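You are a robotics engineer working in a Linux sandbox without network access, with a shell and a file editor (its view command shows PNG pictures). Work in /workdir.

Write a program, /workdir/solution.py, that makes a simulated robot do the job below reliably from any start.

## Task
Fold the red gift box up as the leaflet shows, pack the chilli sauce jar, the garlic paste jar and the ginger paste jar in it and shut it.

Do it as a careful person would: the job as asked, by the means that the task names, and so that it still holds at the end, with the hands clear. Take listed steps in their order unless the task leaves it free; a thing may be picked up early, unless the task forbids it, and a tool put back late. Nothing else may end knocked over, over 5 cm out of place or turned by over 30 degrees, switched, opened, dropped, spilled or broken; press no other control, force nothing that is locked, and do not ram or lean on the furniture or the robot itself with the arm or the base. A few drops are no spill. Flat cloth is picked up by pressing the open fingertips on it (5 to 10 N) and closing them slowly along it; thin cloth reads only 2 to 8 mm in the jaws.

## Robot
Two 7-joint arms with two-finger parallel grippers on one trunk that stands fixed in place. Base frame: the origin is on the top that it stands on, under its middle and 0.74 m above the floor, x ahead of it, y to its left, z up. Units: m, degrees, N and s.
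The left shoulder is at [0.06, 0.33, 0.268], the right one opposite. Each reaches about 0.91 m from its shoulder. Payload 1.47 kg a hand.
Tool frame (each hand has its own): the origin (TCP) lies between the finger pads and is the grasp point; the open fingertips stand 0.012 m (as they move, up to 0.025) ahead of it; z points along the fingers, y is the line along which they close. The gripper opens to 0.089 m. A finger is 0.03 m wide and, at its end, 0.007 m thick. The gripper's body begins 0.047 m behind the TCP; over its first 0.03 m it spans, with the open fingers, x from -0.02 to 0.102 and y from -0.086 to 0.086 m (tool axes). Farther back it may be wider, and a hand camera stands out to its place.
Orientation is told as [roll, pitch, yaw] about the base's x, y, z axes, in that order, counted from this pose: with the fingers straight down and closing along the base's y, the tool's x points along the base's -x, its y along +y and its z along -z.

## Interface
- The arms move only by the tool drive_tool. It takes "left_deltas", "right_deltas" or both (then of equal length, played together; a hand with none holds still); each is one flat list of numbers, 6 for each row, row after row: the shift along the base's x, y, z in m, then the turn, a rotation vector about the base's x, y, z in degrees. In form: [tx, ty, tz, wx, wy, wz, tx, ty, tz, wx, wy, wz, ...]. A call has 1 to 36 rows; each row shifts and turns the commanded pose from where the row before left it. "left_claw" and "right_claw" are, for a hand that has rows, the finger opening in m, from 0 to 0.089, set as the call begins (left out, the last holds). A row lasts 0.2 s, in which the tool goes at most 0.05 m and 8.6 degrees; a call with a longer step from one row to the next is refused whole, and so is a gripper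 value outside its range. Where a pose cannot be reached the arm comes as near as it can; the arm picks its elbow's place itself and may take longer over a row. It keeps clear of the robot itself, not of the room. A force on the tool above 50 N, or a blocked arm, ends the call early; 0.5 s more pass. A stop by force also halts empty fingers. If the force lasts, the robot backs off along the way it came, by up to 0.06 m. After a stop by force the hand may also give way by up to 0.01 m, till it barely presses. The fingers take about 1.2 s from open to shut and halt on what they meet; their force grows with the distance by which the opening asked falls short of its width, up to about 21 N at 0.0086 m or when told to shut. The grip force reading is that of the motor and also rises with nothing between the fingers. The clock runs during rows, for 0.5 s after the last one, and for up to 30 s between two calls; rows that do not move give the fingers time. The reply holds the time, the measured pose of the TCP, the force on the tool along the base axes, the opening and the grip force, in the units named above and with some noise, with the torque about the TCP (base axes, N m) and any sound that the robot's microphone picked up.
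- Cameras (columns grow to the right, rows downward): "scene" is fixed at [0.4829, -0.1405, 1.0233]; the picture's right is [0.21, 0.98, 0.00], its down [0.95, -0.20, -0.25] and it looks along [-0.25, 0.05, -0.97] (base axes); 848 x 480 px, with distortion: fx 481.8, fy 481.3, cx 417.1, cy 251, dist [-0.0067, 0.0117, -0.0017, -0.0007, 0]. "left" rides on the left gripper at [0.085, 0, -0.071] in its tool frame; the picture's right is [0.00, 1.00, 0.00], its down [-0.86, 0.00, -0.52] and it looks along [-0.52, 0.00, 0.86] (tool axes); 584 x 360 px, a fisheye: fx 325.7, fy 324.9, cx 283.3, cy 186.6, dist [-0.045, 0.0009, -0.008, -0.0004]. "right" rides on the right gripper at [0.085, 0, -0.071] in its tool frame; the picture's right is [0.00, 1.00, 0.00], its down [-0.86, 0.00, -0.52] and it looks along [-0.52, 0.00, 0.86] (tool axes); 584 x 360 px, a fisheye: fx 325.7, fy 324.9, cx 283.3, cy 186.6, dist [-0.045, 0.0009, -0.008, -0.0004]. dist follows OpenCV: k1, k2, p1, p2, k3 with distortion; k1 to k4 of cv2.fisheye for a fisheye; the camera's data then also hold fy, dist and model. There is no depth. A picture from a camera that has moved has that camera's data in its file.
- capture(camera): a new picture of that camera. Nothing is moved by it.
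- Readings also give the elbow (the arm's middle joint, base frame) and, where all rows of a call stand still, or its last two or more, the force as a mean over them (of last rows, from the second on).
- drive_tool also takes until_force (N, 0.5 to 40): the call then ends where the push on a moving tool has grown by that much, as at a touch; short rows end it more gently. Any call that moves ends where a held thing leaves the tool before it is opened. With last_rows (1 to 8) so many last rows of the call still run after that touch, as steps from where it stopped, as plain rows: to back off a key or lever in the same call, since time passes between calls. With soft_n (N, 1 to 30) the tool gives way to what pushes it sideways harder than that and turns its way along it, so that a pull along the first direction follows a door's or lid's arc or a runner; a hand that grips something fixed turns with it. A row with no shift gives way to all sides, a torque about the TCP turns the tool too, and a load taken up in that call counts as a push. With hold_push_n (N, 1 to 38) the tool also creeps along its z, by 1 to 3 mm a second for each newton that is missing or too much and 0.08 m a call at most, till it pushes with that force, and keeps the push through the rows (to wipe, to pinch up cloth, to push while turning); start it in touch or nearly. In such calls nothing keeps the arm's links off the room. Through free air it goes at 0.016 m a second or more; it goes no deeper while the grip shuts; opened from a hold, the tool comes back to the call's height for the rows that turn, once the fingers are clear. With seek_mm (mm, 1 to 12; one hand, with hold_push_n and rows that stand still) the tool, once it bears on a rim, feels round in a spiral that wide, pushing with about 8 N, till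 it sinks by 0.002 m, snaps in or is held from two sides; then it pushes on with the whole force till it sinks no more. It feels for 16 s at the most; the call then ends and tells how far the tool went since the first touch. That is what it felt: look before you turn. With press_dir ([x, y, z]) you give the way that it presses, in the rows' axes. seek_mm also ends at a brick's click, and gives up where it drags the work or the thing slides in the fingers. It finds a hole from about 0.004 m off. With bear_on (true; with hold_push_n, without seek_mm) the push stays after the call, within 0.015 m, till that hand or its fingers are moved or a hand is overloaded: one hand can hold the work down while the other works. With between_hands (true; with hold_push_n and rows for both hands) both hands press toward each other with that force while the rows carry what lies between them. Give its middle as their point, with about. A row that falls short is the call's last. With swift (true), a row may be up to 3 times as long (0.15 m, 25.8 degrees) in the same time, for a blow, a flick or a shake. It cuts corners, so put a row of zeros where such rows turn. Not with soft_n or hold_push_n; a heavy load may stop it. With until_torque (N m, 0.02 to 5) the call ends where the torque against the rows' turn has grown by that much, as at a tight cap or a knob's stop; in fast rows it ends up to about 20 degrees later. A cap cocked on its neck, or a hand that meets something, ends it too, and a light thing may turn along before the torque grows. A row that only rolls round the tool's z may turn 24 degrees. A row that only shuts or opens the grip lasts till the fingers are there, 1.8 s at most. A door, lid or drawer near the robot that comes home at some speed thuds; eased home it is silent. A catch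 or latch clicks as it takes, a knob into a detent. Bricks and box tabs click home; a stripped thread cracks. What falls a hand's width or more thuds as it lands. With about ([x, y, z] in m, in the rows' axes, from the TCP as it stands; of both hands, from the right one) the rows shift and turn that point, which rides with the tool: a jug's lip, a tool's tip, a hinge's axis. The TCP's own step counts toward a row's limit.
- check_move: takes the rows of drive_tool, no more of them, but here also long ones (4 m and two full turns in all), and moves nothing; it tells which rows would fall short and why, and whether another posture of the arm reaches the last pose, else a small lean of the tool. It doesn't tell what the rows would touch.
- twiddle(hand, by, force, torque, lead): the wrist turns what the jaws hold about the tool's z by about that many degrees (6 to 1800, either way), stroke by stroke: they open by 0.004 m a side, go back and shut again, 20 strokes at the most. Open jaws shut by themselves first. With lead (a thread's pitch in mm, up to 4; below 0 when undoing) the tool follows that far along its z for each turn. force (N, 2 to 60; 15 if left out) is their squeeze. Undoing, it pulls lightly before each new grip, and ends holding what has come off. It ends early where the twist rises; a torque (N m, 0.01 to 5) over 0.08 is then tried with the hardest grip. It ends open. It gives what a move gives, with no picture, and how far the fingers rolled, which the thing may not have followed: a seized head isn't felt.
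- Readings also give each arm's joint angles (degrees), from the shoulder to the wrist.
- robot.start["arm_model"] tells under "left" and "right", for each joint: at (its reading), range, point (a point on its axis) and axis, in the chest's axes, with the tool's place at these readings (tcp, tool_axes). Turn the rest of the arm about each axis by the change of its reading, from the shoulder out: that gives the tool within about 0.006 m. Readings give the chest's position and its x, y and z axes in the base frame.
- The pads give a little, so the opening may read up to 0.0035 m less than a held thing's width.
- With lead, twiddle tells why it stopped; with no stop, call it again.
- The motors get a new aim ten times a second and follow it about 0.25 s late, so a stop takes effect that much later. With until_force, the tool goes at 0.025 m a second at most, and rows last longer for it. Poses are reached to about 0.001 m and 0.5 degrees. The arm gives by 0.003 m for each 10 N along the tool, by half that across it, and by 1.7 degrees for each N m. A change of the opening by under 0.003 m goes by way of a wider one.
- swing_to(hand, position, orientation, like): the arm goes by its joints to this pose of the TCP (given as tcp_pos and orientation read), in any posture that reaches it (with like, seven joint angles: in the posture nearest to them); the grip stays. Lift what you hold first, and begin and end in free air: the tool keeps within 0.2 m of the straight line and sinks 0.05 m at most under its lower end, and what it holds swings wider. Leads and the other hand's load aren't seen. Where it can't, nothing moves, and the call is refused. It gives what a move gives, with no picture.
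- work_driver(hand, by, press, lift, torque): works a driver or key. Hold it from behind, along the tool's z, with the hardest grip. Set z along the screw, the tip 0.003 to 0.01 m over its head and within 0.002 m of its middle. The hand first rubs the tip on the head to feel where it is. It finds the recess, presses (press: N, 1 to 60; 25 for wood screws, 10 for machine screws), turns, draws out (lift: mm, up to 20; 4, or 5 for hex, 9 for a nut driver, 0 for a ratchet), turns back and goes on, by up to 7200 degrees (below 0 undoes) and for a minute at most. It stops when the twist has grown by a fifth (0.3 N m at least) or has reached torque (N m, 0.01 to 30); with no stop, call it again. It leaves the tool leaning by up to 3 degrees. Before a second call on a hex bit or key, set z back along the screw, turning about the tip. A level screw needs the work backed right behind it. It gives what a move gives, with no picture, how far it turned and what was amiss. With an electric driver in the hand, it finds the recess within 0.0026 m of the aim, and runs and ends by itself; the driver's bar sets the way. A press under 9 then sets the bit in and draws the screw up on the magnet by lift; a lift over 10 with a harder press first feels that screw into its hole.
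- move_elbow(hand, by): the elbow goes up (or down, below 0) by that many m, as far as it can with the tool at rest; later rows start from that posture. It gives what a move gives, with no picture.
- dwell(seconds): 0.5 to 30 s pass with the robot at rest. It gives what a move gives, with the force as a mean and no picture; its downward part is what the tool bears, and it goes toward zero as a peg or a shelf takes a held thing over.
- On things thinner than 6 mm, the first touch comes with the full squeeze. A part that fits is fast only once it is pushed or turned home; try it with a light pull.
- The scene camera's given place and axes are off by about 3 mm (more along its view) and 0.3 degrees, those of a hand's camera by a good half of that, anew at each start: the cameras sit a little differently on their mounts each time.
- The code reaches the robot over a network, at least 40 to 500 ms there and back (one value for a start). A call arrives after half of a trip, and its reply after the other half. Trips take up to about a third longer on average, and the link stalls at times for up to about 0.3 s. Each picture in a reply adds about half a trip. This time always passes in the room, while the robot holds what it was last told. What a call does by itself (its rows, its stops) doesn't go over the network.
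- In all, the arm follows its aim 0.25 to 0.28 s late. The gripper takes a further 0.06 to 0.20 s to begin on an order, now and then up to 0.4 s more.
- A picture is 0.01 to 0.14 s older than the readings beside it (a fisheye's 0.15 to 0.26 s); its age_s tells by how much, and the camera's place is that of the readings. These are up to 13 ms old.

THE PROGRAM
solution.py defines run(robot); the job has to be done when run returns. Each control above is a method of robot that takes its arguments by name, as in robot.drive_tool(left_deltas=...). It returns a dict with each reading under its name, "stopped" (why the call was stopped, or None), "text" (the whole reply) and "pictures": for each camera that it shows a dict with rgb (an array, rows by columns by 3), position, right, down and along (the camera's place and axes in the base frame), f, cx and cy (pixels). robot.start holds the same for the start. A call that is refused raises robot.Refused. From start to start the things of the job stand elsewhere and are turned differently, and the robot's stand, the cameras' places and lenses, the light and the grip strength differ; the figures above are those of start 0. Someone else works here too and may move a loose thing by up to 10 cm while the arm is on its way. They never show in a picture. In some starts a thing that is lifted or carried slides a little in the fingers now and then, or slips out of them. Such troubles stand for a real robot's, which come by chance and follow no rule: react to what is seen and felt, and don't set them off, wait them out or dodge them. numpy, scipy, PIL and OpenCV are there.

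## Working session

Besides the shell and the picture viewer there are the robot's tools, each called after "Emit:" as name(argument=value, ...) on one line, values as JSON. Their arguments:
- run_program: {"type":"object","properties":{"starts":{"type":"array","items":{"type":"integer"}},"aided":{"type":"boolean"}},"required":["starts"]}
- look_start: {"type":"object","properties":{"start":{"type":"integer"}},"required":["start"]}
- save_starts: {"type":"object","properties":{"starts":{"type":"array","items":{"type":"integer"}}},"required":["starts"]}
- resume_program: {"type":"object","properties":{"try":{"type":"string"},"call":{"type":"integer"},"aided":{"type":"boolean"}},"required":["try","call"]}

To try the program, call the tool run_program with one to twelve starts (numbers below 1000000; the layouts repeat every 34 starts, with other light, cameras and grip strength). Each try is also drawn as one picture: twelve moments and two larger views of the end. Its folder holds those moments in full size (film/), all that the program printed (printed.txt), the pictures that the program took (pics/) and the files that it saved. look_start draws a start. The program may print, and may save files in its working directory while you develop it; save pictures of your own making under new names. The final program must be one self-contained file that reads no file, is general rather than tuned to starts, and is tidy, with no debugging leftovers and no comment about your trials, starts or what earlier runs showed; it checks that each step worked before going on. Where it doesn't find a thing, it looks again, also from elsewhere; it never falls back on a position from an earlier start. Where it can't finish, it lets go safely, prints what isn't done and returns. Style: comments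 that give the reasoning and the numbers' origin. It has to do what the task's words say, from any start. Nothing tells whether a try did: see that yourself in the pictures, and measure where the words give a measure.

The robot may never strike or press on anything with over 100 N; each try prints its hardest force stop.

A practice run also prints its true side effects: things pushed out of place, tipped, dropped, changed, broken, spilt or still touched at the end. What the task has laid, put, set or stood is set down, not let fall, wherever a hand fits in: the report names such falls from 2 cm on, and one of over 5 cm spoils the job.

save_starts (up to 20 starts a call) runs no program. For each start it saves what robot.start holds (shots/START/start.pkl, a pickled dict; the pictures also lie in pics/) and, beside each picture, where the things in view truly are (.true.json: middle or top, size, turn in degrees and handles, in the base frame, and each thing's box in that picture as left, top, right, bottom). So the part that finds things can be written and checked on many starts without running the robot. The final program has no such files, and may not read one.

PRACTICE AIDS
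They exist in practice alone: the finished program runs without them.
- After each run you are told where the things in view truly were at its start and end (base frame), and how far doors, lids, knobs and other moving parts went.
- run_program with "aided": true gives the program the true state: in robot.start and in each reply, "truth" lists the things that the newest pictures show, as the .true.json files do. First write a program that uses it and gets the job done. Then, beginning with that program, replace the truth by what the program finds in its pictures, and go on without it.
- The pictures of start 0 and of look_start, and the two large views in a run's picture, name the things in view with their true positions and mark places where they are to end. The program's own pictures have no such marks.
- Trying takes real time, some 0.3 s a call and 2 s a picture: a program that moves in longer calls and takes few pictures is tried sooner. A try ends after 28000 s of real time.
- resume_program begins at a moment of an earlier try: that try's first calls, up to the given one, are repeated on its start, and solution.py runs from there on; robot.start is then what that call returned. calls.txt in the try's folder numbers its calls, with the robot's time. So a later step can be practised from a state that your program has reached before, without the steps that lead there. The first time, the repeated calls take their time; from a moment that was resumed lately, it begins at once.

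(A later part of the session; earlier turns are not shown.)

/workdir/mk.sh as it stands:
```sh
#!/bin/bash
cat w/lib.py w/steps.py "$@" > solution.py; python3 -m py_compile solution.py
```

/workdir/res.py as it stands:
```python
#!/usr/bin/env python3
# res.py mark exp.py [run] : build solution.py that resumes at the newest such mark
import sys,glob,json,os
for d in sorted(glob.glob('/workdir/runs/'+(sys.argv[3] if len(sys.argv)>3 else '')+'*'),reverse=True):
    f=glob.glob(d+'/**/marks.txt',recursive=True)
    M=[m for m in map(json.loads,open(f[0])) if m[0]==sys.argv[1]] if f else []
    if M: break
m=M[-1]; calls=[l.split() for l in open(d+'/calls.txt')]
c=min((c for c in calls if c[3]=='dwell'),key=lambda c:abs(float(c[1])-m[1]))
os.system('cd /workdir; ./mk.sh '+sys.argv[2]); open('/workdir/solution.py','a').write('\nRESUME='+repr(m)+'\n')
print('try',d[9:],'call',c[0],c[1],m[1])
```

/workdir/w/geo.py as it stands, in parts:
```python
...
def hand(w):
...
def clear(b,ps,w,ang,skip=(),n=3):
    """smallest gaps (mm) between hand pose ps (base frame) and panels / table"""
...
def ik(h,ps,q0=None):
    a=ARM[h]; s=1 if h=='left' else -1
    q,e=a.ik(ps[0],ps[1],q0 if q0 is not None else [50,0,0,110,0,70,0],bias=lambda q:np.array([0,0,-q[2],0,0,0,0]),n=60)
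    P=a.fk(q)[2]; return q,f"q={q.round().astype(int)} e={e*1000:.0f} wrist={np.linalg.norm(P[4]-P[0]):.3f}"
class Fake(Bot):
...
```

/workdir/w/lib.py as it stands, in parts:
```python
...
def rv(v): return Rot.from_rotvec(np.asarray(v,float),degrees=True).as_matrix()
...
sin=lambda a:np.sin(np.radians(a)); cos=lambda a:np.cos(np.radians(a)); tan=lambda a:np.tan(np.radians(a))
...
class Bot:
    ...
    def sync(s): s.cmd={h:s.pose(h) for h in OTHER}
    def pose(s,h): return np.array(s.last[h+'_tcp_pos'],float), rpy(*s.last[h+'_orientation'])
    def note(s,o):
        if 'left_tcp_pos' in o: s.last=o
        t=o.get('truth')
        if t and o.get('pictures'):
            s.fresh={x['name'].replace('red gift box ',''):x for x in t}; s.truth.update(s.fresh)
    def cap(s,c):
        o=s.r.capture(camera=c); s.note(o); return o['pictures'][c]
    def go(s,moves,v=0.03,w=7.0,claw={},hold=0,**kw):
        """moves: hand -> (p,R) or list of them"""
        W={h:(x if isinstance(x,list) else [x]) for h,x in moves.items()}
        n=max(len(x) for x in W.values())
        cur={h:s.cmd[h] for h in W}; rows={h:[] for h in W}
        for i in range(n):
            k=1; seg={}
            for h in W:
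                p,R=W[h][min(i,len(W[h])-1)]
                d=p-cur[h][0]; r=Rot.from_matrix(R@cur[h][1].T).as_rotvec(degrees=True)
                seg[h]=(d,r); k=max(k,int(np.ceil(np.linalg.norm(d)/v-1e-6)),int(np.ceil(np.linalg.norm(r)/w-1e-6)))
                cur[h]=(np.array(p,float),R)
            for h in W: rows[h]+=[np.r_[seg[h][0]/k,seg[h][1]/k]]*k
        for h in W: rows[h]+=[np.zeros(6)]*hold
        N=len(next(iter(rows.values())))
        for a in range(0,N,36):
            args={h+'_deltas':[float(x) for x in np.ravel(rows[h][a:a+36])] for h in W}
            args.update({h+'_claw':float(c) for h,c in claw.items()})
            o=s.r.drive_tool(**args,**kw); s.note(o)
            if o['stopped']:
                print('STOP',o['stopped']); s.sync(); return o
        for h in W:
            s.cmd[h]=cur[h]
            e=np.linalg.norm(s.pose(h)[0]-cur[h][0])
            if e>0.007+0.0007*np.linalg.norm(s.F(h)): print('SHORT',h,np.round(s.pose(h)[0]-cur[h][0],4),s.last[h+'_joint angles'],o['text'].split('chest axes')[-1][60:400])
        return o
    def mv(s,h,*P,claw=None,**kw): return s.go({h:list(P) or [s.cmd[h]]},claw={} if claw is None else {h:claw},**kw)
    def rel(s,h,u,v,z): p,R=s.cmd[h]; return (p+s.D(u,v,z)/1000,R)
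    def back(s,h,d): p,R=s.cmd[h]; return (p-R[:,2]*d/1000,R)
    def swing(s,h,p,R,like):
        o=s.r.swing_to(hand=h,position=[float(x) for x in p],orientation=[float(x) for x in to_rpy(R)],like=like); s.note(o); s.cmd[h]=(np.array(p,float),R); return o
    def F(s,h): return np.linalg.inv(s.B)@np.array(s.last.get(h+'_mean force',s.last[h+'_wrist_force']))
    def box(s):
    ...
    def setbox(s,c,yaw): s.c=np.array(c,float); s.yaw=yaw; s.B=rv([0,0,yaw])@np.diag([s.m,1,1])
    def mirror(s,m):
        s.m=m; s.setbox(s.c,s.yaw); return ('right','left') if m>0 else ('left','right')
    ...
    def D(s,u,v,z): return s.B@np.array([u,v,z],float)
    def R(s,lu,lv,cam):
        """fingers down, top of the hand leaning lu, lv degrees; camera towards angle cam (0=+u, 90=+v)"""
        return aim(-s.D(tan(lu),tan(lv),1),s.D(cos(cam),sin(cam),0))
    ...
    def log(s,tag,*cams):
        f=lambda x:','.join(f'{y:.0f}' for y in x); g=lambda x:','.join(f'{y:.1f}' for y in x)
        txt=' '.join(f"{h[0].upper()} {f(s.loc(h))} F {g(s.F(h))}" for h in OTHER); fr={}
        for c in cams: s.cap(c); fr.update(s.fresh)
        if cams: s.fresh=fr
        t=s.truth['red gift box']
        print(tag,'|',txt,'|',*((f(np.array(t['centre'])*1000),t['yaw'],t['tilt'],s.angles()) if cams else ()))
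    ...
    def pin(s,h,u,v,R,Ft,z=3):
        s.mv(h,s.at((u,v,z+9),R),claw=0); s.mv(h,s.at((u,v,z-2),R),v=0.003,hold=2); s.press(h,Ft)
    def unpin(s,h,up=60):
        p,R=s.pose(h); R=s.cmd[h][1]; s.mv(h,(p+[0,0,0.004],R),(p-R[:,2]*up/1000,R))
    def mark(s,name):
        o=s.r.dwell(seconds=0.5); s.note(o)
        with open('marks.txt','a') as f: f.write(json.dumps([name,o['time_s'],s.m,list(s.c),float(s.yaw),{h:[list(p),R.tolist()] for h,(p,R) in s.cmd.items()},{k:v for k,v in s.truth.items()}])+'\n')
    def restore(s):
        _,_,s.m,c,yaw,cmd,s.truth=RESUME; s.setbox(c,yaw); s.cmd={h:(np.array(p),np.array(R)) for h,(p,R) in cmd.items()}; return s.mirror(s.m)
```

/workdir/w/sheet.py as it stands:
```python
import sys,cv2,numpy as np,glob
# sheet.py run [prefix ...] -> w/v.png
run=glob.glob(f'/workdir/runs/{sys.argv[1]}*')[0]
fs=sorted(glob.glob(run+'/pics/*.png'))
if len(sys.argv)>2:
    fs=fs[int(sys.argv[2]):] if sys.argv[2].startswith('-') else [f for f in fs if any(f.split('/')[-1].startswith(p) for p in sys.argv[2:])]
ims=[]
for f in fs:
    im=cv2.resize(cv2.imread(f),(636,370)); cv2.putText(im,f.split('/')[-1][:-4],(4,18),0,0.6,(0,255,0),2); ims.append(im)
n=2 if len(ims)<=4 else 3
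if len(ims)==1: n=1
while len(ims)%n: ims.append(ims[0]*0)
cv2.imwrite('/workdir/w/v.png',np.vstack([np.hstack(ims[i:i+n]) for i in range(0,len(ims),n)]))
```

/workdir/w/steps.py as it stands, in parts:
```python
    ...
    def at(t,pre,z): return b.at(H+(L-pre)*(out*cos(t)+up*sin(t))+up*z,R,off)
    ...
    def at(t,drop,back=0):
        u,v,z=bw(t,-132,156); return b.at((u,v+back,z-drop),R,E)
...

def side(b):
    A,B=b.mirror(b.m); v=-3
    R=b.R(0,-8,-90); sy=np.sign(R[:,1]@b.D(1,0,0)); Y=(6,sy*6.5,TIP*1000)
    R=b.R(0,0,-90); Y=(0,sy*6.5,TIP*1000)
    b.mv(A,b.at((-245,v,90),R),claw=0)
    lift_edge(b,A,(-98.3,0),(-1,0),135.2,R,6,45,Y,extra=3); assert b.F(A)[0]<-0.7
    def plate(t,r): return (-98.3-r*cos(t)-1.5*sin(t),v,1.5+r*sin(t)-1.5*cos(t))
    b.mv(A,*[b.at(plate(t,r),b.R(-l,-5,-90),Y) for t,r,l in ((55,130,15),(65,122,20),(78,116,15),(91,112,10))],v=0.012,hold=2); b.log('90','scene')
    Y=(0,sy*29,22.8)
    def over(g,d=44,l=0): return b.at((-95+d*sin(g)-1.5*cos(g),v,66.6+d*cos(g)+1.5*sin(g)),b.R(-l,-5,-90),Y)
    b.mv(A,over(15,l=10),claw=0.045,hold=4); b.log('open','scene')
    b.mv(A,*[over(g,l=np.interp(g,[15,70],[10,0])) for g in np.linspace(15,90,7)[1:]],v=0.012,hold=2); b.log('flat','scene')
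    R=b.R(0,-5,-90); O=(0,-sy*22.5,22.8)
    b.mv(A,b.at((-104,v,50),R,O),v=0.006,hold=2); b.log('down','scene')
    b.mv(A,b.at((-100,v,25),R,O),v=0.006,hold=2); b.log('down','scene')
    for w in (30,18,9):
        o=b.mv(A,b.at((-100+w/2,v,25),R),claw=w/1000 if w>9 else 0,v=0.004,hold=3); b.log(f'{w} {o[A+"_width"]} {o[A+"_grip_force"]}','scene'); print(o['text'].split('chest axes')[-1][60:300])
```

```bash
cd /workdir
cat >> w/geo.py <<'E'
def handpts(ps,w):
    P=[]
    for bx in hand(w).values():
        g=[np.linspace(a,c,int((c-a)/8)+2) for a,c in bx]; P.append(np.stack(np.meshgrid(*g),-1).reshape(-1,3))
    return np.vstack(P)@ps[1].T+ps[0]*1000
def hh(p1,w1,p2,w2):
    from scipy.spatial import cKDTree
    return round(cKDTree(handpts(p1,w1)).query(handpts(p2,w2))[0].min())
E
cat > /tmp/a.py <<'E'
import sys; sys.path.insert(0,'/workdir/w')
from geo import *
exec(open('/workdir/w/steps.py').read())
for c,y in (((0.265,-0.03),65),((0.275,0.0),75),((0.28,0),90)):
  b=Fake(c,y); print(c,y)
  RA=b.R(0,-5,-90)
  for u,l in ((70,0),(70,10),(70,20)):
    pb=b.at((u,-56.5,45),b.R(l,-3,180),(0,0,0))
    print(' grip',u,l,ik('right',pb)[1],[hh(pb,3,b.at((-78,-3,z),RA),45) for z in (70,25)],clear(b,pb,30,dict(FW=88,BW=80,FEA=90,FEB=90,BEA=90,BEB=90),skip=('FW',)))
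  for q,l in (((-225,0,8),30),((-205,0,70),25),((-100,0,112),10),((-78,0,25),0)): print('  A',q,ik('left',b.at(q,b.R(-l,-8,-90)))[1])
  print('  B side grip',ik('right',b.at((95,0,25),RA))[1])
E
python3 /tmp/a.py
```

```text
(0.265, -0.03) 65
 grip 70 0 q=[ 42  -7   0 160   6  28 -28] e=0 wrist=0.241 [9, 2] FEB/lnk1-:7 floor/tip-:18 table/tip+:19
 grip 70 10 q=[ 44 -10   0 167  24  16 -44] e=0 wrist=0.206 [9, 1] FEB/lnk1-:4 floor/tip-:16 table/tip+:17
 grip 70 20 q=[ 50 -10   0 168  68   8 -81] e=0 wrist=0.200 [16, 13] FEB/lnk1-:0 floor/tip-:15 BEB/lnk3-:16
  A (-225, 0, 8) q=[ 12  11   0 143  38  48 -46] e=0 wrist=0.327
  A (-205, 0, 70) q=[ 16  -2   0 145  30  53 -31] e=0 wrist=0.319
  A (-100, 0, 112) q=[ 41  -8   0 142  15  52   5] e=0 wrist=0.333
  A (-78, 0, 25) q=[ 49   7   0 141   5  39  20] e=0 wrist=0.336
  B side grip q=[ 50 -15   0 168  10  30  66] e=0 wrist=0.203
(0.275, 0.0) 75
 grip 70 0 q=[ 44   1   0 152   5  30 -36] e=0 wrist=0.285 [9, 2] FEB/fing-:8 floor/tip-:18 table/tip+:19
 grip 70 10 q=[ 44  -2   0 158  24  19 -53] e=0 wrist=0.253 [9, 1] FEB/lnk1-:4 floor/tip-:16 table/tip+:17
 grip 70 20 q=[ 47  -3   0 160  61  14 -86] e=0 wrist=0.244 [16, 13] FEB/lnk1-:0 floor/tip-:15 BEB/lnk3-:16
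  A (-225, 0, 8) q=[  4   4   0 153  41  45 -47] e=0 wrist=0.279
  A (-205, 0, 70) q=[ 10 -11   0 154  31  52 -30] e=0 wrist=0.272
  A (-100, 0, 112) q=[ 37 -15   0 149  16  51  10] e=0 wrist=0.299
  A (-78, 0, 25) q=[ 45   2   0 147   7  38  25] e=0 wrist=0.306
  B side grip q=[ 49  -8   0 160   9  30  56] e=0 wrist=0.242
(0.28, 0) 90
 grip 70 0 q=[ 43   5   0 146   4  32 -51] e=0 wrist=0.314 [9, 2] FEB/lnk1-:7 floor/tip-:18 table/tip+:19
 grip 70 10 q=[ 41   3   0 150  24  24 -70] e=0 wrist=0.291 [9, 1] FEB/lnk1-:4 floor/tip-:16 table/tip+:17
 grip 70 20 q=[ 41   2   0 152  51  22 -96] e=0 wrist=0.281 [16, 13] FEB/lnk1-:0 floor/tip-:15 BEB/lnk3-:16
  A (-225, 0, 8) q=[  4  -9   0 168  52  39 -45] e=0 wrist=0.199
  A (-205, 0, 70) q=[  9 -28   0 169  36  48 -19] e=0 wrist=0.196
  A (-100, 0, 112) q=[ 38 -22   0 155  17  48  26] e=0 wrist=0.266
  A (-78, 0, 25) q=[ 46  -1   0 151  10  36  38] e=0 wrist=0.287
  B side grip q=[ 45  -4   0 156   7  32  39] e=0 wrist=0.265
```

```bash
cd /workdir; python3 - <<'E'
s=open('/workdir/w/steps.py').read()
a=s.index('def side(b)')
s=s[:a]+'''def carry(b,h,c,yaw,n=4):
    """the hand that holds the box slides it"""
    p,R=b.cmd[h]; c0,y0=b.c,b.yaw; W=[]
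    for t in np.linspace(0,1,n+1)[1:]:
        Q=rv([0,0,t*(yaw-y0)]); W.append((c0+t*(np.array(c)-c0)+Q@(p-c0),Q@R))
    b.mv(h,*W,v=0.012,w=4); b.setbox(c,yaw)
def side_pose(m): return [0.275,0,0],90+12*m
def take_front(b):
    A,B=b.mirror(b.m); R=b.R(0,-2,0); g=lambda up:b.at((68,-57.5-up*0.03,48+up),R,(0,0,0))
    b.mv(B,b.at((100,-90,130),b.R(0,-5,-70)),g(70),claw=0.05); b.mv(B,g(0),v=0.015); b.mv(B,claw=0,hold=5); print('grip',b.last[B+'_width'],b.last[B+'_joint angles'],b.last[B+'_elbow'])
def side(b,pivot):
    A,B=b.mirror(b.m); v=-3
    R=b.R(0,0,-90); sy=np.sign(R[:,1]@b.D(1,0,0)); Y=(0,sy*6.5,TIP*1000)
    hold=b.cmd[B]; o=b.P(pivot,0,0); Q=rv(np.cross(b.D(-1,0,0),[0,0,1])*np.degrees(36/(pivot+233)))
    R=b.R(-28,-5,-90)
    b.go({A:[b.at((-262,v,120),R,Y),b.at((-255,v,40),R,Y)],B:[hold,(o+Q@(hold[0]-o),Q@hold[1])]},claw={A:0})
    b.mv(A,b.at((-248,v,10),R,Y),b.at((-226,v,10),R,Y),v=0.012); b.log('under','scene')
    def plate(t,r): return (-98.3-r*cos(t)-1.5*sin(t),v,1.5+r*sin(t)-1.5*cos(t))
    b.go({A:b.at(plate(13,126),R,Y),B:(hold[0]-[0,0,0.001],hold[1])},v=0.008); b.log('set','scene')
    b.mv(A,*[b.at(plate(t,r),b.R(-l,-5,-90),Y) for t,r,l in ((25,124,28),(40,122,28),(55,120,26),(67,117,22),(79,114,16),(91,112,10))],v=0.012,hold=2); b.log('90','scene')
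    Y=(0,sy*29,22.8)
    def over(g,d=44,l=0): return b.at((-95+d*sin(g)-1.5*cos(g),v,66.6+d*cos(g)+1.5*sin(g)),b.R(-l,-5,-90),Y)
    b.mv(A,over(15,l=10),claw=0.045,hold=4); b.log('open','scene')
    b.mv(A,*[over(g,l=np.interp(g,[15,70],[10,0])) for g in np.linspace(15,90,7)[1:]],v=0.012,hold=2); b.log('flat','scene')
    R=b.R(0,-5,-90); O=(0,-sy*22.5,22.8)
    b.mv(A,b.at((-104,v,50),R,O),v=0.006,hold=2); b.log('down','scene')
    b.mv(A,b.at((-100,v,25),R,O),v=0.006,hold=2); b.log('down','scene')
    for w in (30,18,9):
        o=b.mv(A,b.at((-100+w/2,v,25),R),claw=w/1000 if w>9 else 0,v=0.004,hold=3); b.log(f'{w} {o[A+"_width"]} {o[A+"_grip_force"]}','scene'); print(o['text'].split('chest axes')[-1][64:300])
'''
open('/workdir/w/steps.py','w').write(s)
E
cat > w/e13.py <<'E'
def run(robot):
    b=Bot(robot); A,B=b.restore(); b.unpin(B,110); b.mv(B,(np.array([0.33,0.24*b.m,0.18]),b.cmd[B][1]))
    A,B=b.mirror(-1); take_front(b); carry(b,B,*side_pose(-1)); b.log('carried','scene'); b.mark('held'); side(b,233); b.mark('side1')
E
./res.py ears w/e13.py
```

```text
try runs/032_start7 call 163 330.0 330.0
```

Emit:
resume_program(try="runs/032_start7", call=163, aided=true)

```text
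start 7: the program ran to its end; ended at 380 s after 30 calls; force stops 0; side effects: gift front is still touched; gift right side is still touched; gift right inner is still touched; picture: runs/035_start7/film.png
truly, at the start (base frame, m): red gift box middle [0.271, 0.104, 0.002], turned 108.0 degrees; chilli sauce jar middle [0.332, 0.442, 0.02], turned 41.0 degrees; red gift box inside top [0.267, 0.103, 0.003], turned 108.0 degrees; garlic paste jar middle [0.227, 0.437, 0.02], turned 171.0 degrees; ginger paste jar middle [0.085, -0.189, 0.02], turned -48.0 degrees; red gift box left front ear middle [0.392, 0.018, 0.002], turned to -0.0 degrees (shut 90.0, open 0.0); red gift box left wall top middle [0.323, -0.054, 0.002], turned to 0.0 degrees (shut 90.0, open 0.0); red gift box left outer wall middle [0.312, -0.02, 0.002], turned to -0.0 degrees (shut 90.0, open 0.0); red gift box left inner wall middle [0.335, -0.088, 0.002], turned to 0.0 degrees (shut 90.0, open 0.0); red gift box front wall middle [0.355, 0.132, 0.002], turned to 0.0 degrees (shut 90.0, open 0.0); red gift box left back ear middle [0.226, -0.037, 0.002], turned to 0.0 degrees (shut 90.0, open 0.0); red gift box right inner wall middle [0.207, 0.296, 0.002], turned to 0.0 degrees (shut 90.0, open 0.0); red gift box right front ear middle [0.316, 0.246, 0.002], turned to -0.0 degrees (shut 90.0, open 0.0); red gift box right wall top middle [0.218, 0.263, 0.002], turned to 0.0 degrees (shut 90.0, open 0.0); red gift box back wall middle [0.186, 0.076, 0.002], turned to -0.0 degrees (shut 90.0, open 0.0); red gift box right outer wall middle [0.23, 0.228, 0.002], turned to -0.0 degrees (shut 90.0, open 0.0)
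truly, at the end (base frame, m): red gift box middle [0.276, 0.0, 0.002], turned 78.0 degrees; chilli sauce jar middle [0.332, 0.442, 0.02], turned 41.0 degrees; red gift box inside top [0.272, 0.001, 0.003], turned 78.0 degrees; garlic paste jar middle [0.227, 0.437, 0.02], turned 171.0 degrees; ginger paste jar middle [0.085, -0.189, 0.02], turned -48.0 degrees; red gift box right inner wall middle [0.294, 0.09, 0.038], turned to 122.5 degrees (shut 90.0, open 0.0); red gift box right wall top middle [0.295, 0.093, 0.068], turned to 56.2 degrees (shut 90.0, open 0.0); red gift box right outer wall middle [0.296, 0.096, 0.034], turned to 90.4 degrees (shut 90.0, open 0.0); red gift box right front ear middle [0.327, 0.087, 0.033], turned to 89.9 degrees (shut 90.0, open 0.0); red gift box left front ear middle [0.288, -0.098, 0.034], turned to 93.1 degrees (shut 90.0, open 0.0); red gift box right back ear middle [0.259, 0.101, 0.037], turned to 90.0 degrees (shut 90.0, open 0.0); red gift box front wall middle [0.332, -0.011, 0.034], turned to 88.1 degrees (shut 90.0, open 0.0); red gift box left outer wall middle [0.249, -0.128, 0.003], turned to 0.7 degrees (shut 90.0, open 0.0); red gift box left back ear middle [0.22, -0.085, 0.037], turned to 90.0 degrees (shut 90.0, open 0.0); red gift box right lid wing middle [0.223, 0.125, 0.12], turned to 1.2 degrees (shut 90.0, open 0.0); red gift box back wall middle [0.215, 0.013, 0.034], turned to 79.7 degrees (shut 90.0, open 0.0)
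truly, parts that move: red gift box left front ear turns from 90 (shut) to 0 (open) degrees: -0 at the start, -0 to 93.2 on the way, 93.1 at the end; red gift box left wall top turns from 90 (shut) to 0 (open) degrees: 0 at the start, -0.1 to 0.3 on the way, 0.3 at the end; red gift box left outer wall turns from 90 (shut) to 0 (open) degrees: -0 at the start, -0 to 3.9 on the way, 0.7 at the end; red gift box left inner wall turns from 90 (shut) to 0 (open) degrees: 0 at the start, 0 to 0.2 on the way, 0.2 at the end; red gift box front wall turns from 90 (shut) to 0 (open) degrees: 0 at the start, 0 to 88.1 on the way, 88.1 at the end; red gift box left back ear turns from 90 (shut) to 0 (open) degrees: 0 at the start, 0 to 90.2 on the way, 90 at the end; red gift box right inner wall turns from 90 (shut) to 0 (open) degrees: 0 at the start, 0 to 122.6 on the way, 122.5 at the end; red gift box right front ear turns from 90 (shut) to 0 (open) degrees: -0 at the start, -0 to 91.3 on the way, 89.9 at the end
grip 0.0026 [52.5, 12.6, -4.2, 135.0, 3.1, 34.5, 110.7] [0.1327, -0.2417, 0.5424]
carried | L -243,2,158 F -0.9,-1.0,0.7 R 65,-58,23 F 0.6,-0.1,-0.7 | 276,2,2 78.0 0 BW=76 FW=88 LBE=90 LFE=93 RFE=91 RLW=1
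under | L -230,-1,7 F -0.3,0.2,0.1 R 71,-58,34 F 1.2,0.2,-0.5 | 275,-1,14 78.0 7 BW=76 FW=83 LBE=90 LFE=93 LOW=4 RFE=91 RIW=1 ROW=2 RWT=1
set | L -226,-1,24 F -0.9,0.1,-0.3 R 67,-58,22 F 1.1,0.4,-0.4 | 276,0,2 78.0 0 BW=76 FW=88 LBE=90 LFE=93 LOW=1 RBE=91 RFE=91 RIW=7 ROW=14 RWT=8
90 | L -104,-1,113 F -0.4,0.1,-0.5 R 67,-59,23 F 0.7,0.4,0.2 | 276,0,2 78.0 0 FW=88 LBE=90 LFE=93 LOW=1 RBE=91 RFE=91 RIW=5 RLW=1 ROW=89 RWT=6
open | L -114,-2,104 F -1.4,-0.3,-0.1 R 67,-59,23 F 1.3,-0.1,0.1 | 276,0,2 78.0 0 FW=88 LBE=90 LFE=93 LOW=1 RBE=91 RFE=91 RIW=10 RLW=1 ROW=90 RWT=12
flat | L -79,-2,67 F -0.7,-0.7,2.7 R 67,-59,22 F 1.1,0.6,-1.7 | 276,0,2 78.0 0 BW=77 FW=88 LBE=90 LFE=93 LOW=1 RBE=98 RFE=91 RIW=28 RLW=1 ROW=90 RWT=67
down | L -80,-2,50 F 0.4,-0.6,3.4 R 67,-59,22 F 0.5,0.3,-1.6 | 276,0,2 78.0 0 BW=77 FW=88 LBE=90 LFE=93 LOW=1 RBE=96 RFE=91 RIW=60 RLW=1 ROW=90 RWT=61
down | L -78,-2,28 F -4.7,-1.2,9.3 R 68,-59,22 F 1.5,-0.3,-1.7 | 276,0,2 78.0 0 BW=77 FW=88 LBE=90 LFE=93 LOW=1 RBE=93 RFE=91 RIW=92 RLW=1 ROW=90 RWT=53
30 0.0434 11.1 | L -83,-1,28 F -0.3,0.1,7.0 R 67,-58,22 F -0.5,0.4,-2.1 | 276,0,2 78.0 0 BW=77 FW=88 LBE=90 LFE=93 LOW=1 RBE=89 RFE=91 RIW=107 RLW=1 ROW=89 RWT=50

18 0.0374 12.8 | L -87,-3,30 F 5.0,0.4,7.2 R 65,-59,22 F -4.4,0.4,-2.6 | 277,2,2 78.0 0 BW=78 FW=88 LBE=90 LFE=93 LOW=1 RBE=89 RFE=91 RIW=112 RLW=1 ROW=90 RWT=51

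9 0.0301 12.2 | L -90,-3,31 F 6.7,0.8,10.2 R 64,-59,23 F -5.1,0.8,-2.2 | 277,2,2 78.0 0 BW=79 FW=88 LBE=90 LFE=93 LOW=1 RBE=89 RFE=90 RIW=113 RLW=1 ROW=90 RWT=53
```

```bash
cd /workdir; cat > w/e14.py <<'E'
def run(robot):
    b=Bot(robot); A,B=b.restore()
    def say(o): b.log(f'{o[A+"_width"]} {o[A+"_grip_force"]}','scene'); print([l for l in o['text'].split('\n') if 'sound' in l or 'heard' in l or 'click' in l],[k for k in o if not k.startswith(('left','right'))])
    say(b.mv(A,hold=4)); b.cap(A); b.cap(B)
    for i in range(4): say(b.mv(A,b.rel(A,0,0,-3),v=0.002,hold=2))
    b.cap(A); say(b.mv(A,claw=0.03,hold=5)); say(b.mv(A,b.rel(A,0,0,80))); b.cap(A)
E
./res.py side1 w/e14.py
```

```text
try runs/035_start7 call 193 379.5 379.5
```

Emit:
resume_program(try="runs/035_start7", call=193, aided=true)

```text
start 7: the program ran to its end; ended at 398 s after 18 calls; force stops 0; side effects: gift front is still touched; picture: runs/036_start7/film.png
truly, at the start (base frame, m): red gift box middle [0.271, 0.104, 0.002], turned 108.0 degrees; chilli sauce jar middle [0.332, 0.442, 0.02], turned 41.0 degrees; red gift box inside top [0.267, 0.103, 0.003], turned 108.0 degrees; garlic paste jar middle [0.227, 0.437, 0.02], turned 171.0 degrees; ginger paste jar middle [0.085, -0.189, 0.02], turned -48.0 degrees; red gift box left front ear middle [0.392, 0.018, 0.002], turned to -0.0 degrees (shut 90.0, open 0.0); red gift box left wall top middle [0.323, -0.054, 0.002], turned to 0.0 degrees (shut 90.0, open 0.0); red gift box left outer wall middle [0.312, -0.02, 0.002], turned to -0.0 degrees (shut 90.0, open 0.0); red gift box left inner wall middle [0.335, -0.088, 0.002], turned to 0.0 degrees (shut 90.0, open 0.0); red gift box front wall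 middle [0.355, 0.132, 0.002], turned to 0.0 degrees (shut 90.0, open 0.0); red gift box left back ear middle [0.226, -0.037, 0.002], turned to 0.0 degrees (shut 90.0, open 0.0); red gift box right inner wall middle [0.207, 0.296, 0.002], turned to 0.0 degrees (shut 90.0, open 0.0); red gift box right front ear middle [0.316, 0.246, 0.002], turned to -0.0 degrees (shut 90.0, open 0.0); red gift box right wall top middle [0.218, 0.263, 0.002], turned to 0.0 degrees (shut 90.0, open 0.0); red gift box back wall middle [0.186, 0.076, 0.002], turned to -0.0 degrees (shut 90.0, open 0.0); red gift box right outer wall middle [0.23, 0.228, 0.002], turned to -0.0 degrees (shut 90.0, open 0.0)
truly, at the end (base frame, m): red gift box middle [0.276, 0.001, 0.005], turned 78.0 degrees; chilli sauce jar middle [0.332, 0.442, 0.02], turned 41.0 degrees; red gift box inside top [0.272, 0.002, 0.006], turned 78.0 degrees; garlic paste jar middle [0.227, 0.437, 0.02], turned 171.0 degrees; ginger paste jar middle [0.085, -0.189, 0.02], turned -48.0 degrees; red gift box left front ear middle [0.288, -0.098, 0.034], turned to 93.1 degrees (shut 90.0, open 0.0); red gift box right inner wall middle [0.298, 0.106, 0.078], turned to 71.5 degrees (shut 90.0, open 0.0); red gift box front wall middle [0.332, -0.012, 0.037], turned to 87.9 degrees (shut 90.0, open 0.0); red gift box right wall top middle [0.305, 0.135, 0.064], turned to 34.6 degrees (shut 90.0, open 0.0); red gift box right lid wing middle [0.223, 0.122, 0.126], turned to 1.2 degrees (shut 90.0, open 0.0); red gift box right front ear middle [0.328, 0.086, 0.04], turned to 89.5 degrees (shut 90.0, open 0.0); red gift box right back ear middle [0.259, 0.101, 0.043], turned to 88.2 degrees (shut 90.0, open 0.0); red gift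 box right outer wall middle [0.301, 0.116, 0.034], turned to 51.8 degrees (shut 90.0, open 0.0); red gift box left outer wall middle [0.249, -0.127, 0.002], turned to 1.8 degrees (shut 90.0, open 0.0); red gift box left back ear middle [0.22, -0.085, 0.037], turned to 90.0 degrees (shut 90.0, open 0.0); red gift box left wall top middle [0.241, -0.162, 0.002], turned to 0.2 degrees (shut 90.0, open 0.0)
truly, parts that move: red gift box left front ear turns from 90 (shut) to 0 (open) degrees: -0 at the start, -0 to 93.2 on the way, 93.1 at the end; red gift box left wall top turns from 90 (shut) to 0 (open) degrees: 0 at the start, -0.1 to 0.2 on the way, 0.2 at the end; red gift box left outer wall turns from 90 (shut) to 0 (open) degrees: -0 at the start, -0 to 3.7 on the way, 1.8 at the end; red gift box left inner wall turns from 90 (shut) to 0 (open) degrees: 0 at the start, 0 to 0.2 on the way, 0.2 at the end; red gift box front wall turns from 90 (shut) to 0 (open) degrees: 0 at the start, 0 to 88 on the way, 87.9 at the end; red gift box left back ear turns from 90 (shut) to 0 (open) degrees: 0 at the start, 0 to 90.2 on the way, 90 at the end; red gift box right inner wall turns from 90 (shut) to 0 (open) degrees: 0 at the start, 0 to 122.4 on the way, 71.5 at the end; red gift box right front ear turns from 90 (shut) to 0 (open) degrees: -0 at the start, -0 to 91.4 on the way, 89.5 at the end
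0.0092 19.4 | L -95,-2,27 F -3.1,-2.2,6.5 R 67,-58,22 F 1.6,0.2,-0.3 | 275,0,2 78.0 0 BW=80 FW=88 LBE=90 LFE=93 LOW=1 RBE=90 RFE=90 RIW=121 RLW=1 ROW=90 RWT=58
[] ['stopped', 'text', 'time_s', 'chest position', 'chest axes', 'truth', 'pictures']
0.0092 20.2 | L -95,-2,27 F -4.4,3.1,13.7 R 67,-58,22 F 1.9,0.3,-0.2 | 275,0,2 78.0 0 BW=81 FW=88 LBE=90 LFE=93 LOW=1 RFE=90 RIW=120 RLW=1 ROW=90 RWT=60
[] ['stopped', 'text', 'time_s', 'chest position', 'chest axes', 'truth', 'pictures']
0.0092 19.4 | L -95,-2,27 F -5.8,6.3,21.9 R 67,-58,22 F 2.9,-0.4,-0.2 | 276,0,2 78.0 0 BW=81 FW=88 LBE=90 LFE=93 LOW=1 RFE=90 RIW=119 RLW=1 ROW=90 RWT=60
[] ['stopped', 'text', 'time_s', 'chest position', 'chest axes', 'truth', 'pictures']
0.0092 20.1 | L -95,-3,26 F -5.9,8.4,26.0 R 68,-58,22 F 3.0,-0.5,-0.5 | 276,0,2 78.0 0 BW=81 FW=88 LBE=90 LFE=93 LOW=1 RFE=90 RIW=119 RLW=1 ROW=90 RWT=61
[] ['stopped', 'text', 'time_s', 'chest position', 'chest axes', 'truth', 'pictures']
0.0092 20.3 | L -95,-3,24 F -6.2,6.1,26.0 R 68,-58,22 F 3.0,-0.7,-0.3 | 276,-1,2 78.0 0 BW=81 FW=88 LBE=90 LFE=93 LOW=1 RFE=90 RIW=118 RLW=1 ROW=90 RWT=62
[] ['stopped', 'text', 'time_s', 'chest position', 'chest axes', 'truth', 'pictures']
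0.0302 0.2 | L -95,-2,13 F 0.3,0.6,2.2 R 66,-58,23 F -0.4,-0.0,0.1 | 276,1,2 78.0 0 BW=82 FW=88 LBE=90 LFE=93 LOW=1 RFE=90 RIW=112 RLW=1 ROW=90 RWT=55
[] ['stopped', 'text', 'time_s', 'chest position', 'chest axes', 'truth', 'pictures']
0.0302 0.0 | L -92,-0,93 F 0.5,0.1,-0.9 R 67,-58,22 F 0.0,0.0,0.0 | 276,1,5 78.0 2 FW=88 LBE=90 LFE=93 LOW=2 RBE=88 RFE=90 RIW=72 ROW=52 RWT=35
[] ['stopped', 'text', 'time_s', 'chest position', 'chest axes', 'truth', 'pictures']
```

```bash
cd /workdir; python3 w/sheet.py 036 -10; ls runs/036*/pics | grep png | tr '\n' ' '
```

```text
238_scene.png 239_left.png 240_right.png 242_scene.png 244_scene.png 246_scene.png 248_scene.png 249_left.png 251_scene.png 253_scene.png 254_left.png 
```

```bash
cd /workdir; python3 w/sheet.py 036 248 249 251 254
```

```text
(no output)
```

View /workdir/w/v.png

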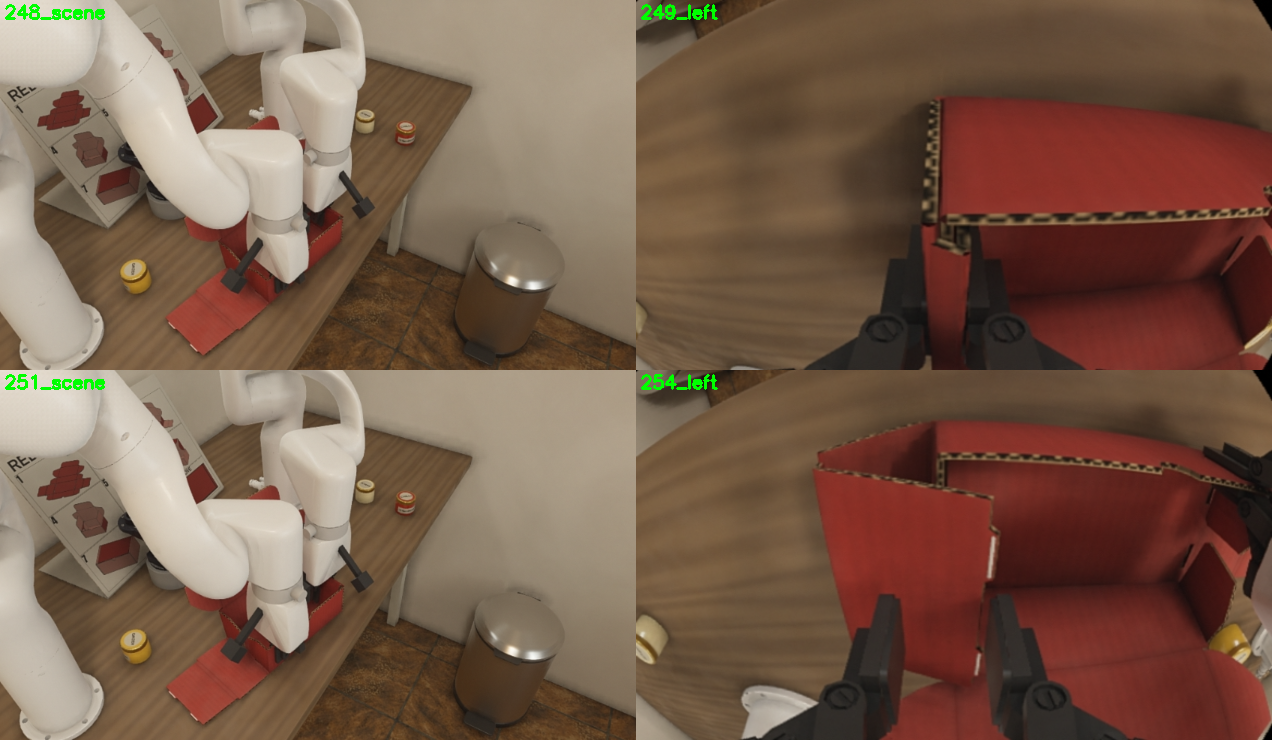

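```bash
cd /workdir; python3 - <<'E'
s=open('/workdir/w/steps.py').read()
a=s.index("    b.mv(A,*[over(g,l=")
s=s[:a]+'''    b.mv(A,*[over(g,l=np.interp(g,[15,70],[10,0])) for g in np.linspace(15,75,5)[1:]],v=0.012)
    R=b.R(0,-3,-90); O=(0,-sy*22.5,22.8)
    b.mv(A,b.at((-90,v,74),R,O),v=0.008); b.mv(A,b.at((-90,v,63),R,O),v=0.003,hold=2); b.log('flat','scene')
    b.mv(A,b.at((-90,v,70),R,O),b.at((-104,v,70),R,O),b.at((-104,v,50),R,O),v=0.006,hold=2); b.log('down','scene')
    b.mv(A,b.at((-100,v,25),R,O),v=0.006,hold=2); b.log('down','scene')
    for w in (30,18,11,9):
        o=b.mv(A,b.at((-100+w/2,v,25),R),claw=w/1000 if w>9 else 0,v=0.002,hold=5); b.log(f'{w} {o[A+"_width"]} {o[A+"_grip_force"]}','scene'); print(o['text'].split('chest axes')[-1][64:300])
'''
s=s.replace("; b.log('under','scene')","").replace("; b.log('set','scene')","").replace("; b.log('open','scene')","")
open('/workdir/w/steps.py','w').write(s)
E
cat > w/e13.py <<'E'
def run(robot):
    b=Bot(robot); A,B=b.restore(); side(b,233); b.mark('side1')
    b.mv(A,claw=0.03,hold=5); b.mv(A,b.rel(A,0,0,80)); b.log('off','scene',A)
E
./res.py held w/e13.py
```

```text
try runs/035_start7 call 171 347.1 347.1
```

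Emit:
resume_program(try="runs/035_start7", call=171, aided=true)

```text
start 7: the program ran to its end; ended at 397 s after 27 calls; force stops 1, the hardest at 50 N; side effects: gift front is still touched; gift right inner is still touched; picture: runs/037_start7/film.png
truly, at the start (base frame, m): red gift box middle [0.271, 0.104, 0.002], turned 108.0 degrees; chilli sauce jar middle [0.332, 0.442, 0.02], turned 41.0 degrees; red gift box inside top [0.267, 0.103, 0.003], turned 108.0 degrees; garlic paste jar middle [0.227, 0.437, 0.02], turned 171.0 degrees; ginger paste jar middle [0.085, -0.189, 0.02], turned -48.0 degrees; red gift box left front ear middle [0.392, 0.018, 0.002], turned to -0.0 degrees (shut 90.0, open 0.0); red gift box left wall top middle [0.323, -0.054, 0.002], turned to 0.0 degrees (shut 90.0, open 0.0); red gift box left outer wall middle [0.312, -0.02, 0.002], turned to -0.0 degrees (shut 90.0, open 0.0); red gift box left inner wall middle [0.335, -0.088, 0.002], turned to 0.0 degrees (shut 90.0, open 0.0); red gift box front wall middle [0.355, 0.132, 0.002], turned to 0.0 degrees (shut 90.0, open 0.0); red gift box left back ear middle [0.226, -0.037, 0.002], turned to 0.0 degrees (shut 90.0, open 0.0); red gift box right inner wall middle [0.207, 0.296, 0.002], turned to 0.0 degrees (shut 90.0, open 0.0); red gift box right front ear middle [0.316, 0.246, 0.002], turned to -0.0 degrees (shut 90.0, open 0.0); red gift box right wall top middle [0.218, 0.263, 0.002], turned to 0.0 degrees (shut 90.0, open 0.0); red gift box back wall middle [0.186, 0.076, 0.002], turned to -0.0 degrees (shut 90.0, open 0.0); red gift box right outer wall middle [0.23, 0.228, 0.002], turned to -0.0 degrees (shut 90.0, open 0.0)
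truly, at the end (base frame, m): red gift box middle [0.279, -0.001, 0.002], turned 77.0 degrees; chilli sauce jar middle [0.332, 0.442, 0.02], turned 41.0 degrees; red gift box inside top [0.276, 0.0, 0.003], turned 77.0 degrees; garlic paste jar middle [0.227, 0.437, 0.02], turned 171.0 degrees; ginger paste jar middle [0.085, -0.189, 0.02], turned -48.0 degrees; red gift box right inner wall middle [0.299, 0.08, 0.066], turned to 88.3 degrees (shut 90.0, open 0.0); red gift box right wall top middle [0.306, 0.112, 0.067], turned to 25.8 degrees (shut 90.0, open 0.0); red gift box left front ear middle [0.29, -0.1, 0.034], turned to 93.1 degrees (shut 90.0, open 0.0); red gift box right outer wall middle [0.304, 0.103, 0.033], turned to 73.6 degrees (shut 90.0, open 0.0); red gift box right front ear middle [0.333, 0.083, 0.034], turned to 91.4 degrees (shut 90.0, open 0.0); red gift box front wall middle [0.336, -0.014, 0.034], turned to 87.9 degrees (shut 90.0, open 0.0); red gift box right lid wing middle [0.236, 0.123, 0.121], turned to 1.2 degrees (shut 90.0, open 0.0); red gift box left outer wall middle [0.249, -0.129, 0.002], turned to 0.5 degrees (shut 90.0, open 0.0); red gift box left back ear middle [0.223, -0.086, 0.036], turned to 90.0 degrees (shut 90.0, open 0.0); red gift box lid middle [0.21, 0.015, 0.121], turned to 0.3 degrees (shut 90.0, open 0.0); red gift box back wall middle [0.22, 0.013, 0.034], turned to 82.8 degrees (shut 90.0, open 0.0)
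truly, parts that move: red gift box left front ear turns from 90 (shut) to 0 (open) degrees: -0 at the start, -0 to 93.2 on the way, 93.1 at the end; red gift box left wall top turns from 90 (shut) to 0 (open) degrees: 0 at the start, -0.1 to 0.3 on the way, 0.3 at the end; red gift box left outer wall turns from 90 (shut) to 0 (open) degrees: -0 at the start, -0 to 3.6 on the way, 0.5 at the end; red gift box left inner wall turns from 90 (shut) to 0 (open) degrees: 0 at the start, 0 to 0.2 on the way, 0.2 at the end; red gift box front wall turns from 90 (shut) to 0 (open) degrees: 0 at the start, 0 to 87.9 on the way, 87.9 at the end; red gift box left back ear turns from 90 (shut) to 0 (open) degrees: 0 at the start, 0 to 90.2 on the way, 90 at the end; red gift box right inner wall turns from 90 (shut) to 0 (open) degrees: 0 at the start, 0 to 108.8 on the way, 88.3 at the end; red gift box right front ear turns from 90 (shut) to 0 (open) degrees: -0 at the start, -0 to 115.5 on the way, 91.4 at the end
90 | L -104,-1,113 F -0.7,-0.1,-0.1 R 67,-58,23 F 0.4,0.0,0.2 | 276,0,2 78.0 0 FW=87 LBE=90 LFE=93 LOW=1 RBE=91 RFE=91 RIW=5 RLW=1 ROW=89 RWT=6
flat | L -68,-1,68 F -5.7,4.6,16.8 R 68,-58,22 F 2.5,-1.0,-2.2 | 276,0,2 78.0 0 BW=77 FW=88 LBE=90 LFE=93 LOW=1 RBE=102 RFE=107 RIW=19 RLW=1 ROW=91 RWT=72
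STOP stopped in row 6 (left hand): the held thing left the tool; the commanded pose is now the measured one
down | L -74,-1,70 F -0.2,-0.1,1.9 R 66,-58,22 F 0.6,0.4,-1.5 | 276,1,2 78.0 0 FW=88 LBE=90 LFE=93 LOW=1 RBE=95 RFE=91 RIW=17 RLW=1 ROW=88 RWT=74
STOP stopped in row 6 (left hand): the force on the tool passed its limit at 50 N (the readings are from after the stop); the commanded pose is now the measured one
down | L -79,-5,61 F -3.6,3.2,11.3 R 69,-59,22 F 1.1,0.2,-0.8 | 278,-1,2 77.0 0 BW=78 FW=88 LBE=90 LFE=93 LOW=1 RBE=101 RFE=114 RIW=36 RLW=1 ROW=91 RWT=68
30 0.0828 3.6 | L -84,-5,24 F 0.1,-0.4,7.2 R 68,-59,22 F -1.7,-0.7,-0.4 | 279,0,2 77.0 0 BW=78 FW=88 LBE=90 LFE=93 LOW=1 RBE=94 RFE=91 RIW=76 RLW=1 ROW=90 RWT=62
ps so far: 1, the hardest at 50 N
18 0.0822 2.3 | L -89,-5,25 F 1.4,-0.8,6.7 R 68,-59,22 F -2.1,-0.3,-0.2 | 279,0,2 77.0 0 BW=79 FW=88 LBE=90 LFE=93 LOW=1 RBE=89 RFE=91 RIW=80 RLW=1 ROW=88 RWT=63
ps so far: 1, the hardest at 50 N
11 0.0611 6.5 | L -94,-3,21 F -0.0,-0.3,5.6 R 69,-59,22 F -0.7,-0.4,0.1 | 277,-2,2 77.0 0 BW=79 FW=88 LBE=90 LFE=93 LOW=1 RBE=92 RFE=93 RIW=103 RLW=1 ROW=90 RWT=58
ps so far: 1, the hardest at 50 N
9 0.0565 5.5 | L -95,-2,20 F -5.2,1.4,4.4 R 70,-59,22 F 3.6,-0.5,1.1 | 277,-2,2 77.0 0 BW=80 FW=88 LBE=90 LFE=93 RBE=92 RFE=94 RIW=106 RLW=1 ROW=90 RWT=58
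ps so far: 1, the hardest at 50 N
STOP stopped in row 3 (left hand): the held thing left the tool; the commanded pose is now the measured one
off | L -92,-7,70 F 2.2,2.3,11.3 R 70,-58,22 F -0.6,0.6,-2.8 | 279,-1,2 77.0 0 BW=82 FW=88 LBE=90 LFE=93 RBE=100 RFE=91 RIW=88 RLW=1 ROW=72 RWT=26
```

```bash
cd /workdir
python3 - <<'E'
s=open('/workdir/w/lib.py').read()
a=s.index("    def go("); c=s.index("    def mv(")
s=s[:a]+'''    def go(s,moves,v=0.03,w=7.0,claw={},hold=0,**kw):
        """moves: hand -> (p,R) or list of them"""
        W={h:(x if isinstance(x,list) else [x]) for h,x in moves.items()}
        n=max(len(x) for x in W.values())
        cur={h:s.cmd[h] for h in W}; rows={h:[] for h in W}; leg=[]
        for i in range(n):
            k=1; seg={}
            for h in W:
                p,R=W[h][min(i,len(W[h])-1)]
                d=p-cur[h][0]; r=Rot.from_matrix(R@cur[h][1].T).as_rotvec(degrees=True)
                seg[h]=(d,r); k=max(k,int(np.ceil(np.linalg.norm(d)/v-1e-6)),int(np.ceil(np.linalg.norm(r)/w-1e-6)))
                cur[h]=(np.array(p,float),R)
            for h in W: rows[h]+=[np.r_[seg[h][0]/k,seg[h][1]/k]]*k
            leg+=[i]*k
        for h in W: rows[h]+=[np.zeros(6)]*hold
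        leg+=[n-1]*hold
        for a in range(0,len(leg),36):
            args={h+'_deltas':[float(x) for x in np.ravel(rows[h][a:a+36])] for h in W}
            args.update({h+'_claw':float(c) for h,c in claw.items()})
            o=s.r.drive_tool(**args,**kw); s.note(o)
            if o['stopped']:
                print('STOP',o['stopped'][:70]); s.sync()
                if 'held thing' in o['stopped']:
                    i=leg[min(len(leg)-1,a+int(o['stopped'].split('row ')[1].split()[0])-1)]
                    return s.go({h:x[min(i,len(x)-1):] for h,x in W.items()},v,w,claw,hold,**kw)
                return o
        for h in W:
            s.cmd[h]=cur[h]
            e=np.linalg.norm(s.pose(h)[0]-cur[h][0])
            if e>0.007+0.0007*np.linalg.norm(s.F(h)): print('SHORT',h,np.round(s.pose(h)[0]-cur[h][0],4),s.last[h+'_joint angles'],o['text'].split('chest axes')[-1][64:400])
        return o
'''+s[c:]
open('/workdir/w/lib.py','w').write(s)
s=open('/workdir/w/steps.py').read()
a=s.index("    def over(g")
s=s[:a]+'''    def over(g,d,l): return b.at((-98.3+d*sin(g)-1.5*cos(g),v,66.6+d*cos(g)+1.5*sin(g)),b.R(-l,-5,-90),Y)
    b.mv(A,over(15,44,15),claw=0.045,hold=4)
    b.mv(A,*[over(*x) for x in ((30,34,15),(45,27,12),(60,26,8),(75,26,4),(90,26,0))],v=0.006)
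    R=b.R(0,-5,-90); I=(0,sy*22.5,22.8)
    b.mv(A,b.at((-77,v,60),R,I),v=0.003,hold=2); b.log('flat','scene')
    b.mv(A,b.at((-57,v,54),R,I),v=0.006,hold=2); b.log('in','scene')
    b.mv(A,b.at((-55,v,28),R,I),v=0.006,hold=2); b.log('down','scene')
    for i in range(8):
        w=b.last[A+'_width']*1000
        if w<11: break
        o=b.mv(A,b.at((-100+max(w-12,9.6)/2,v,28),R),claw=0,v=0.002,hold=2); b.log(f'{o[A+"_width"]} {o[A+"_grip_force"]}','scene'); print(o['text'].split('chest axes')[-1][64:300])
'''
open('/workdir/w/steps.py','w').write(s)
E
./res.py held w/e13.py
```

```text
try runs/035_start7 call 171 347.1 347.1
```

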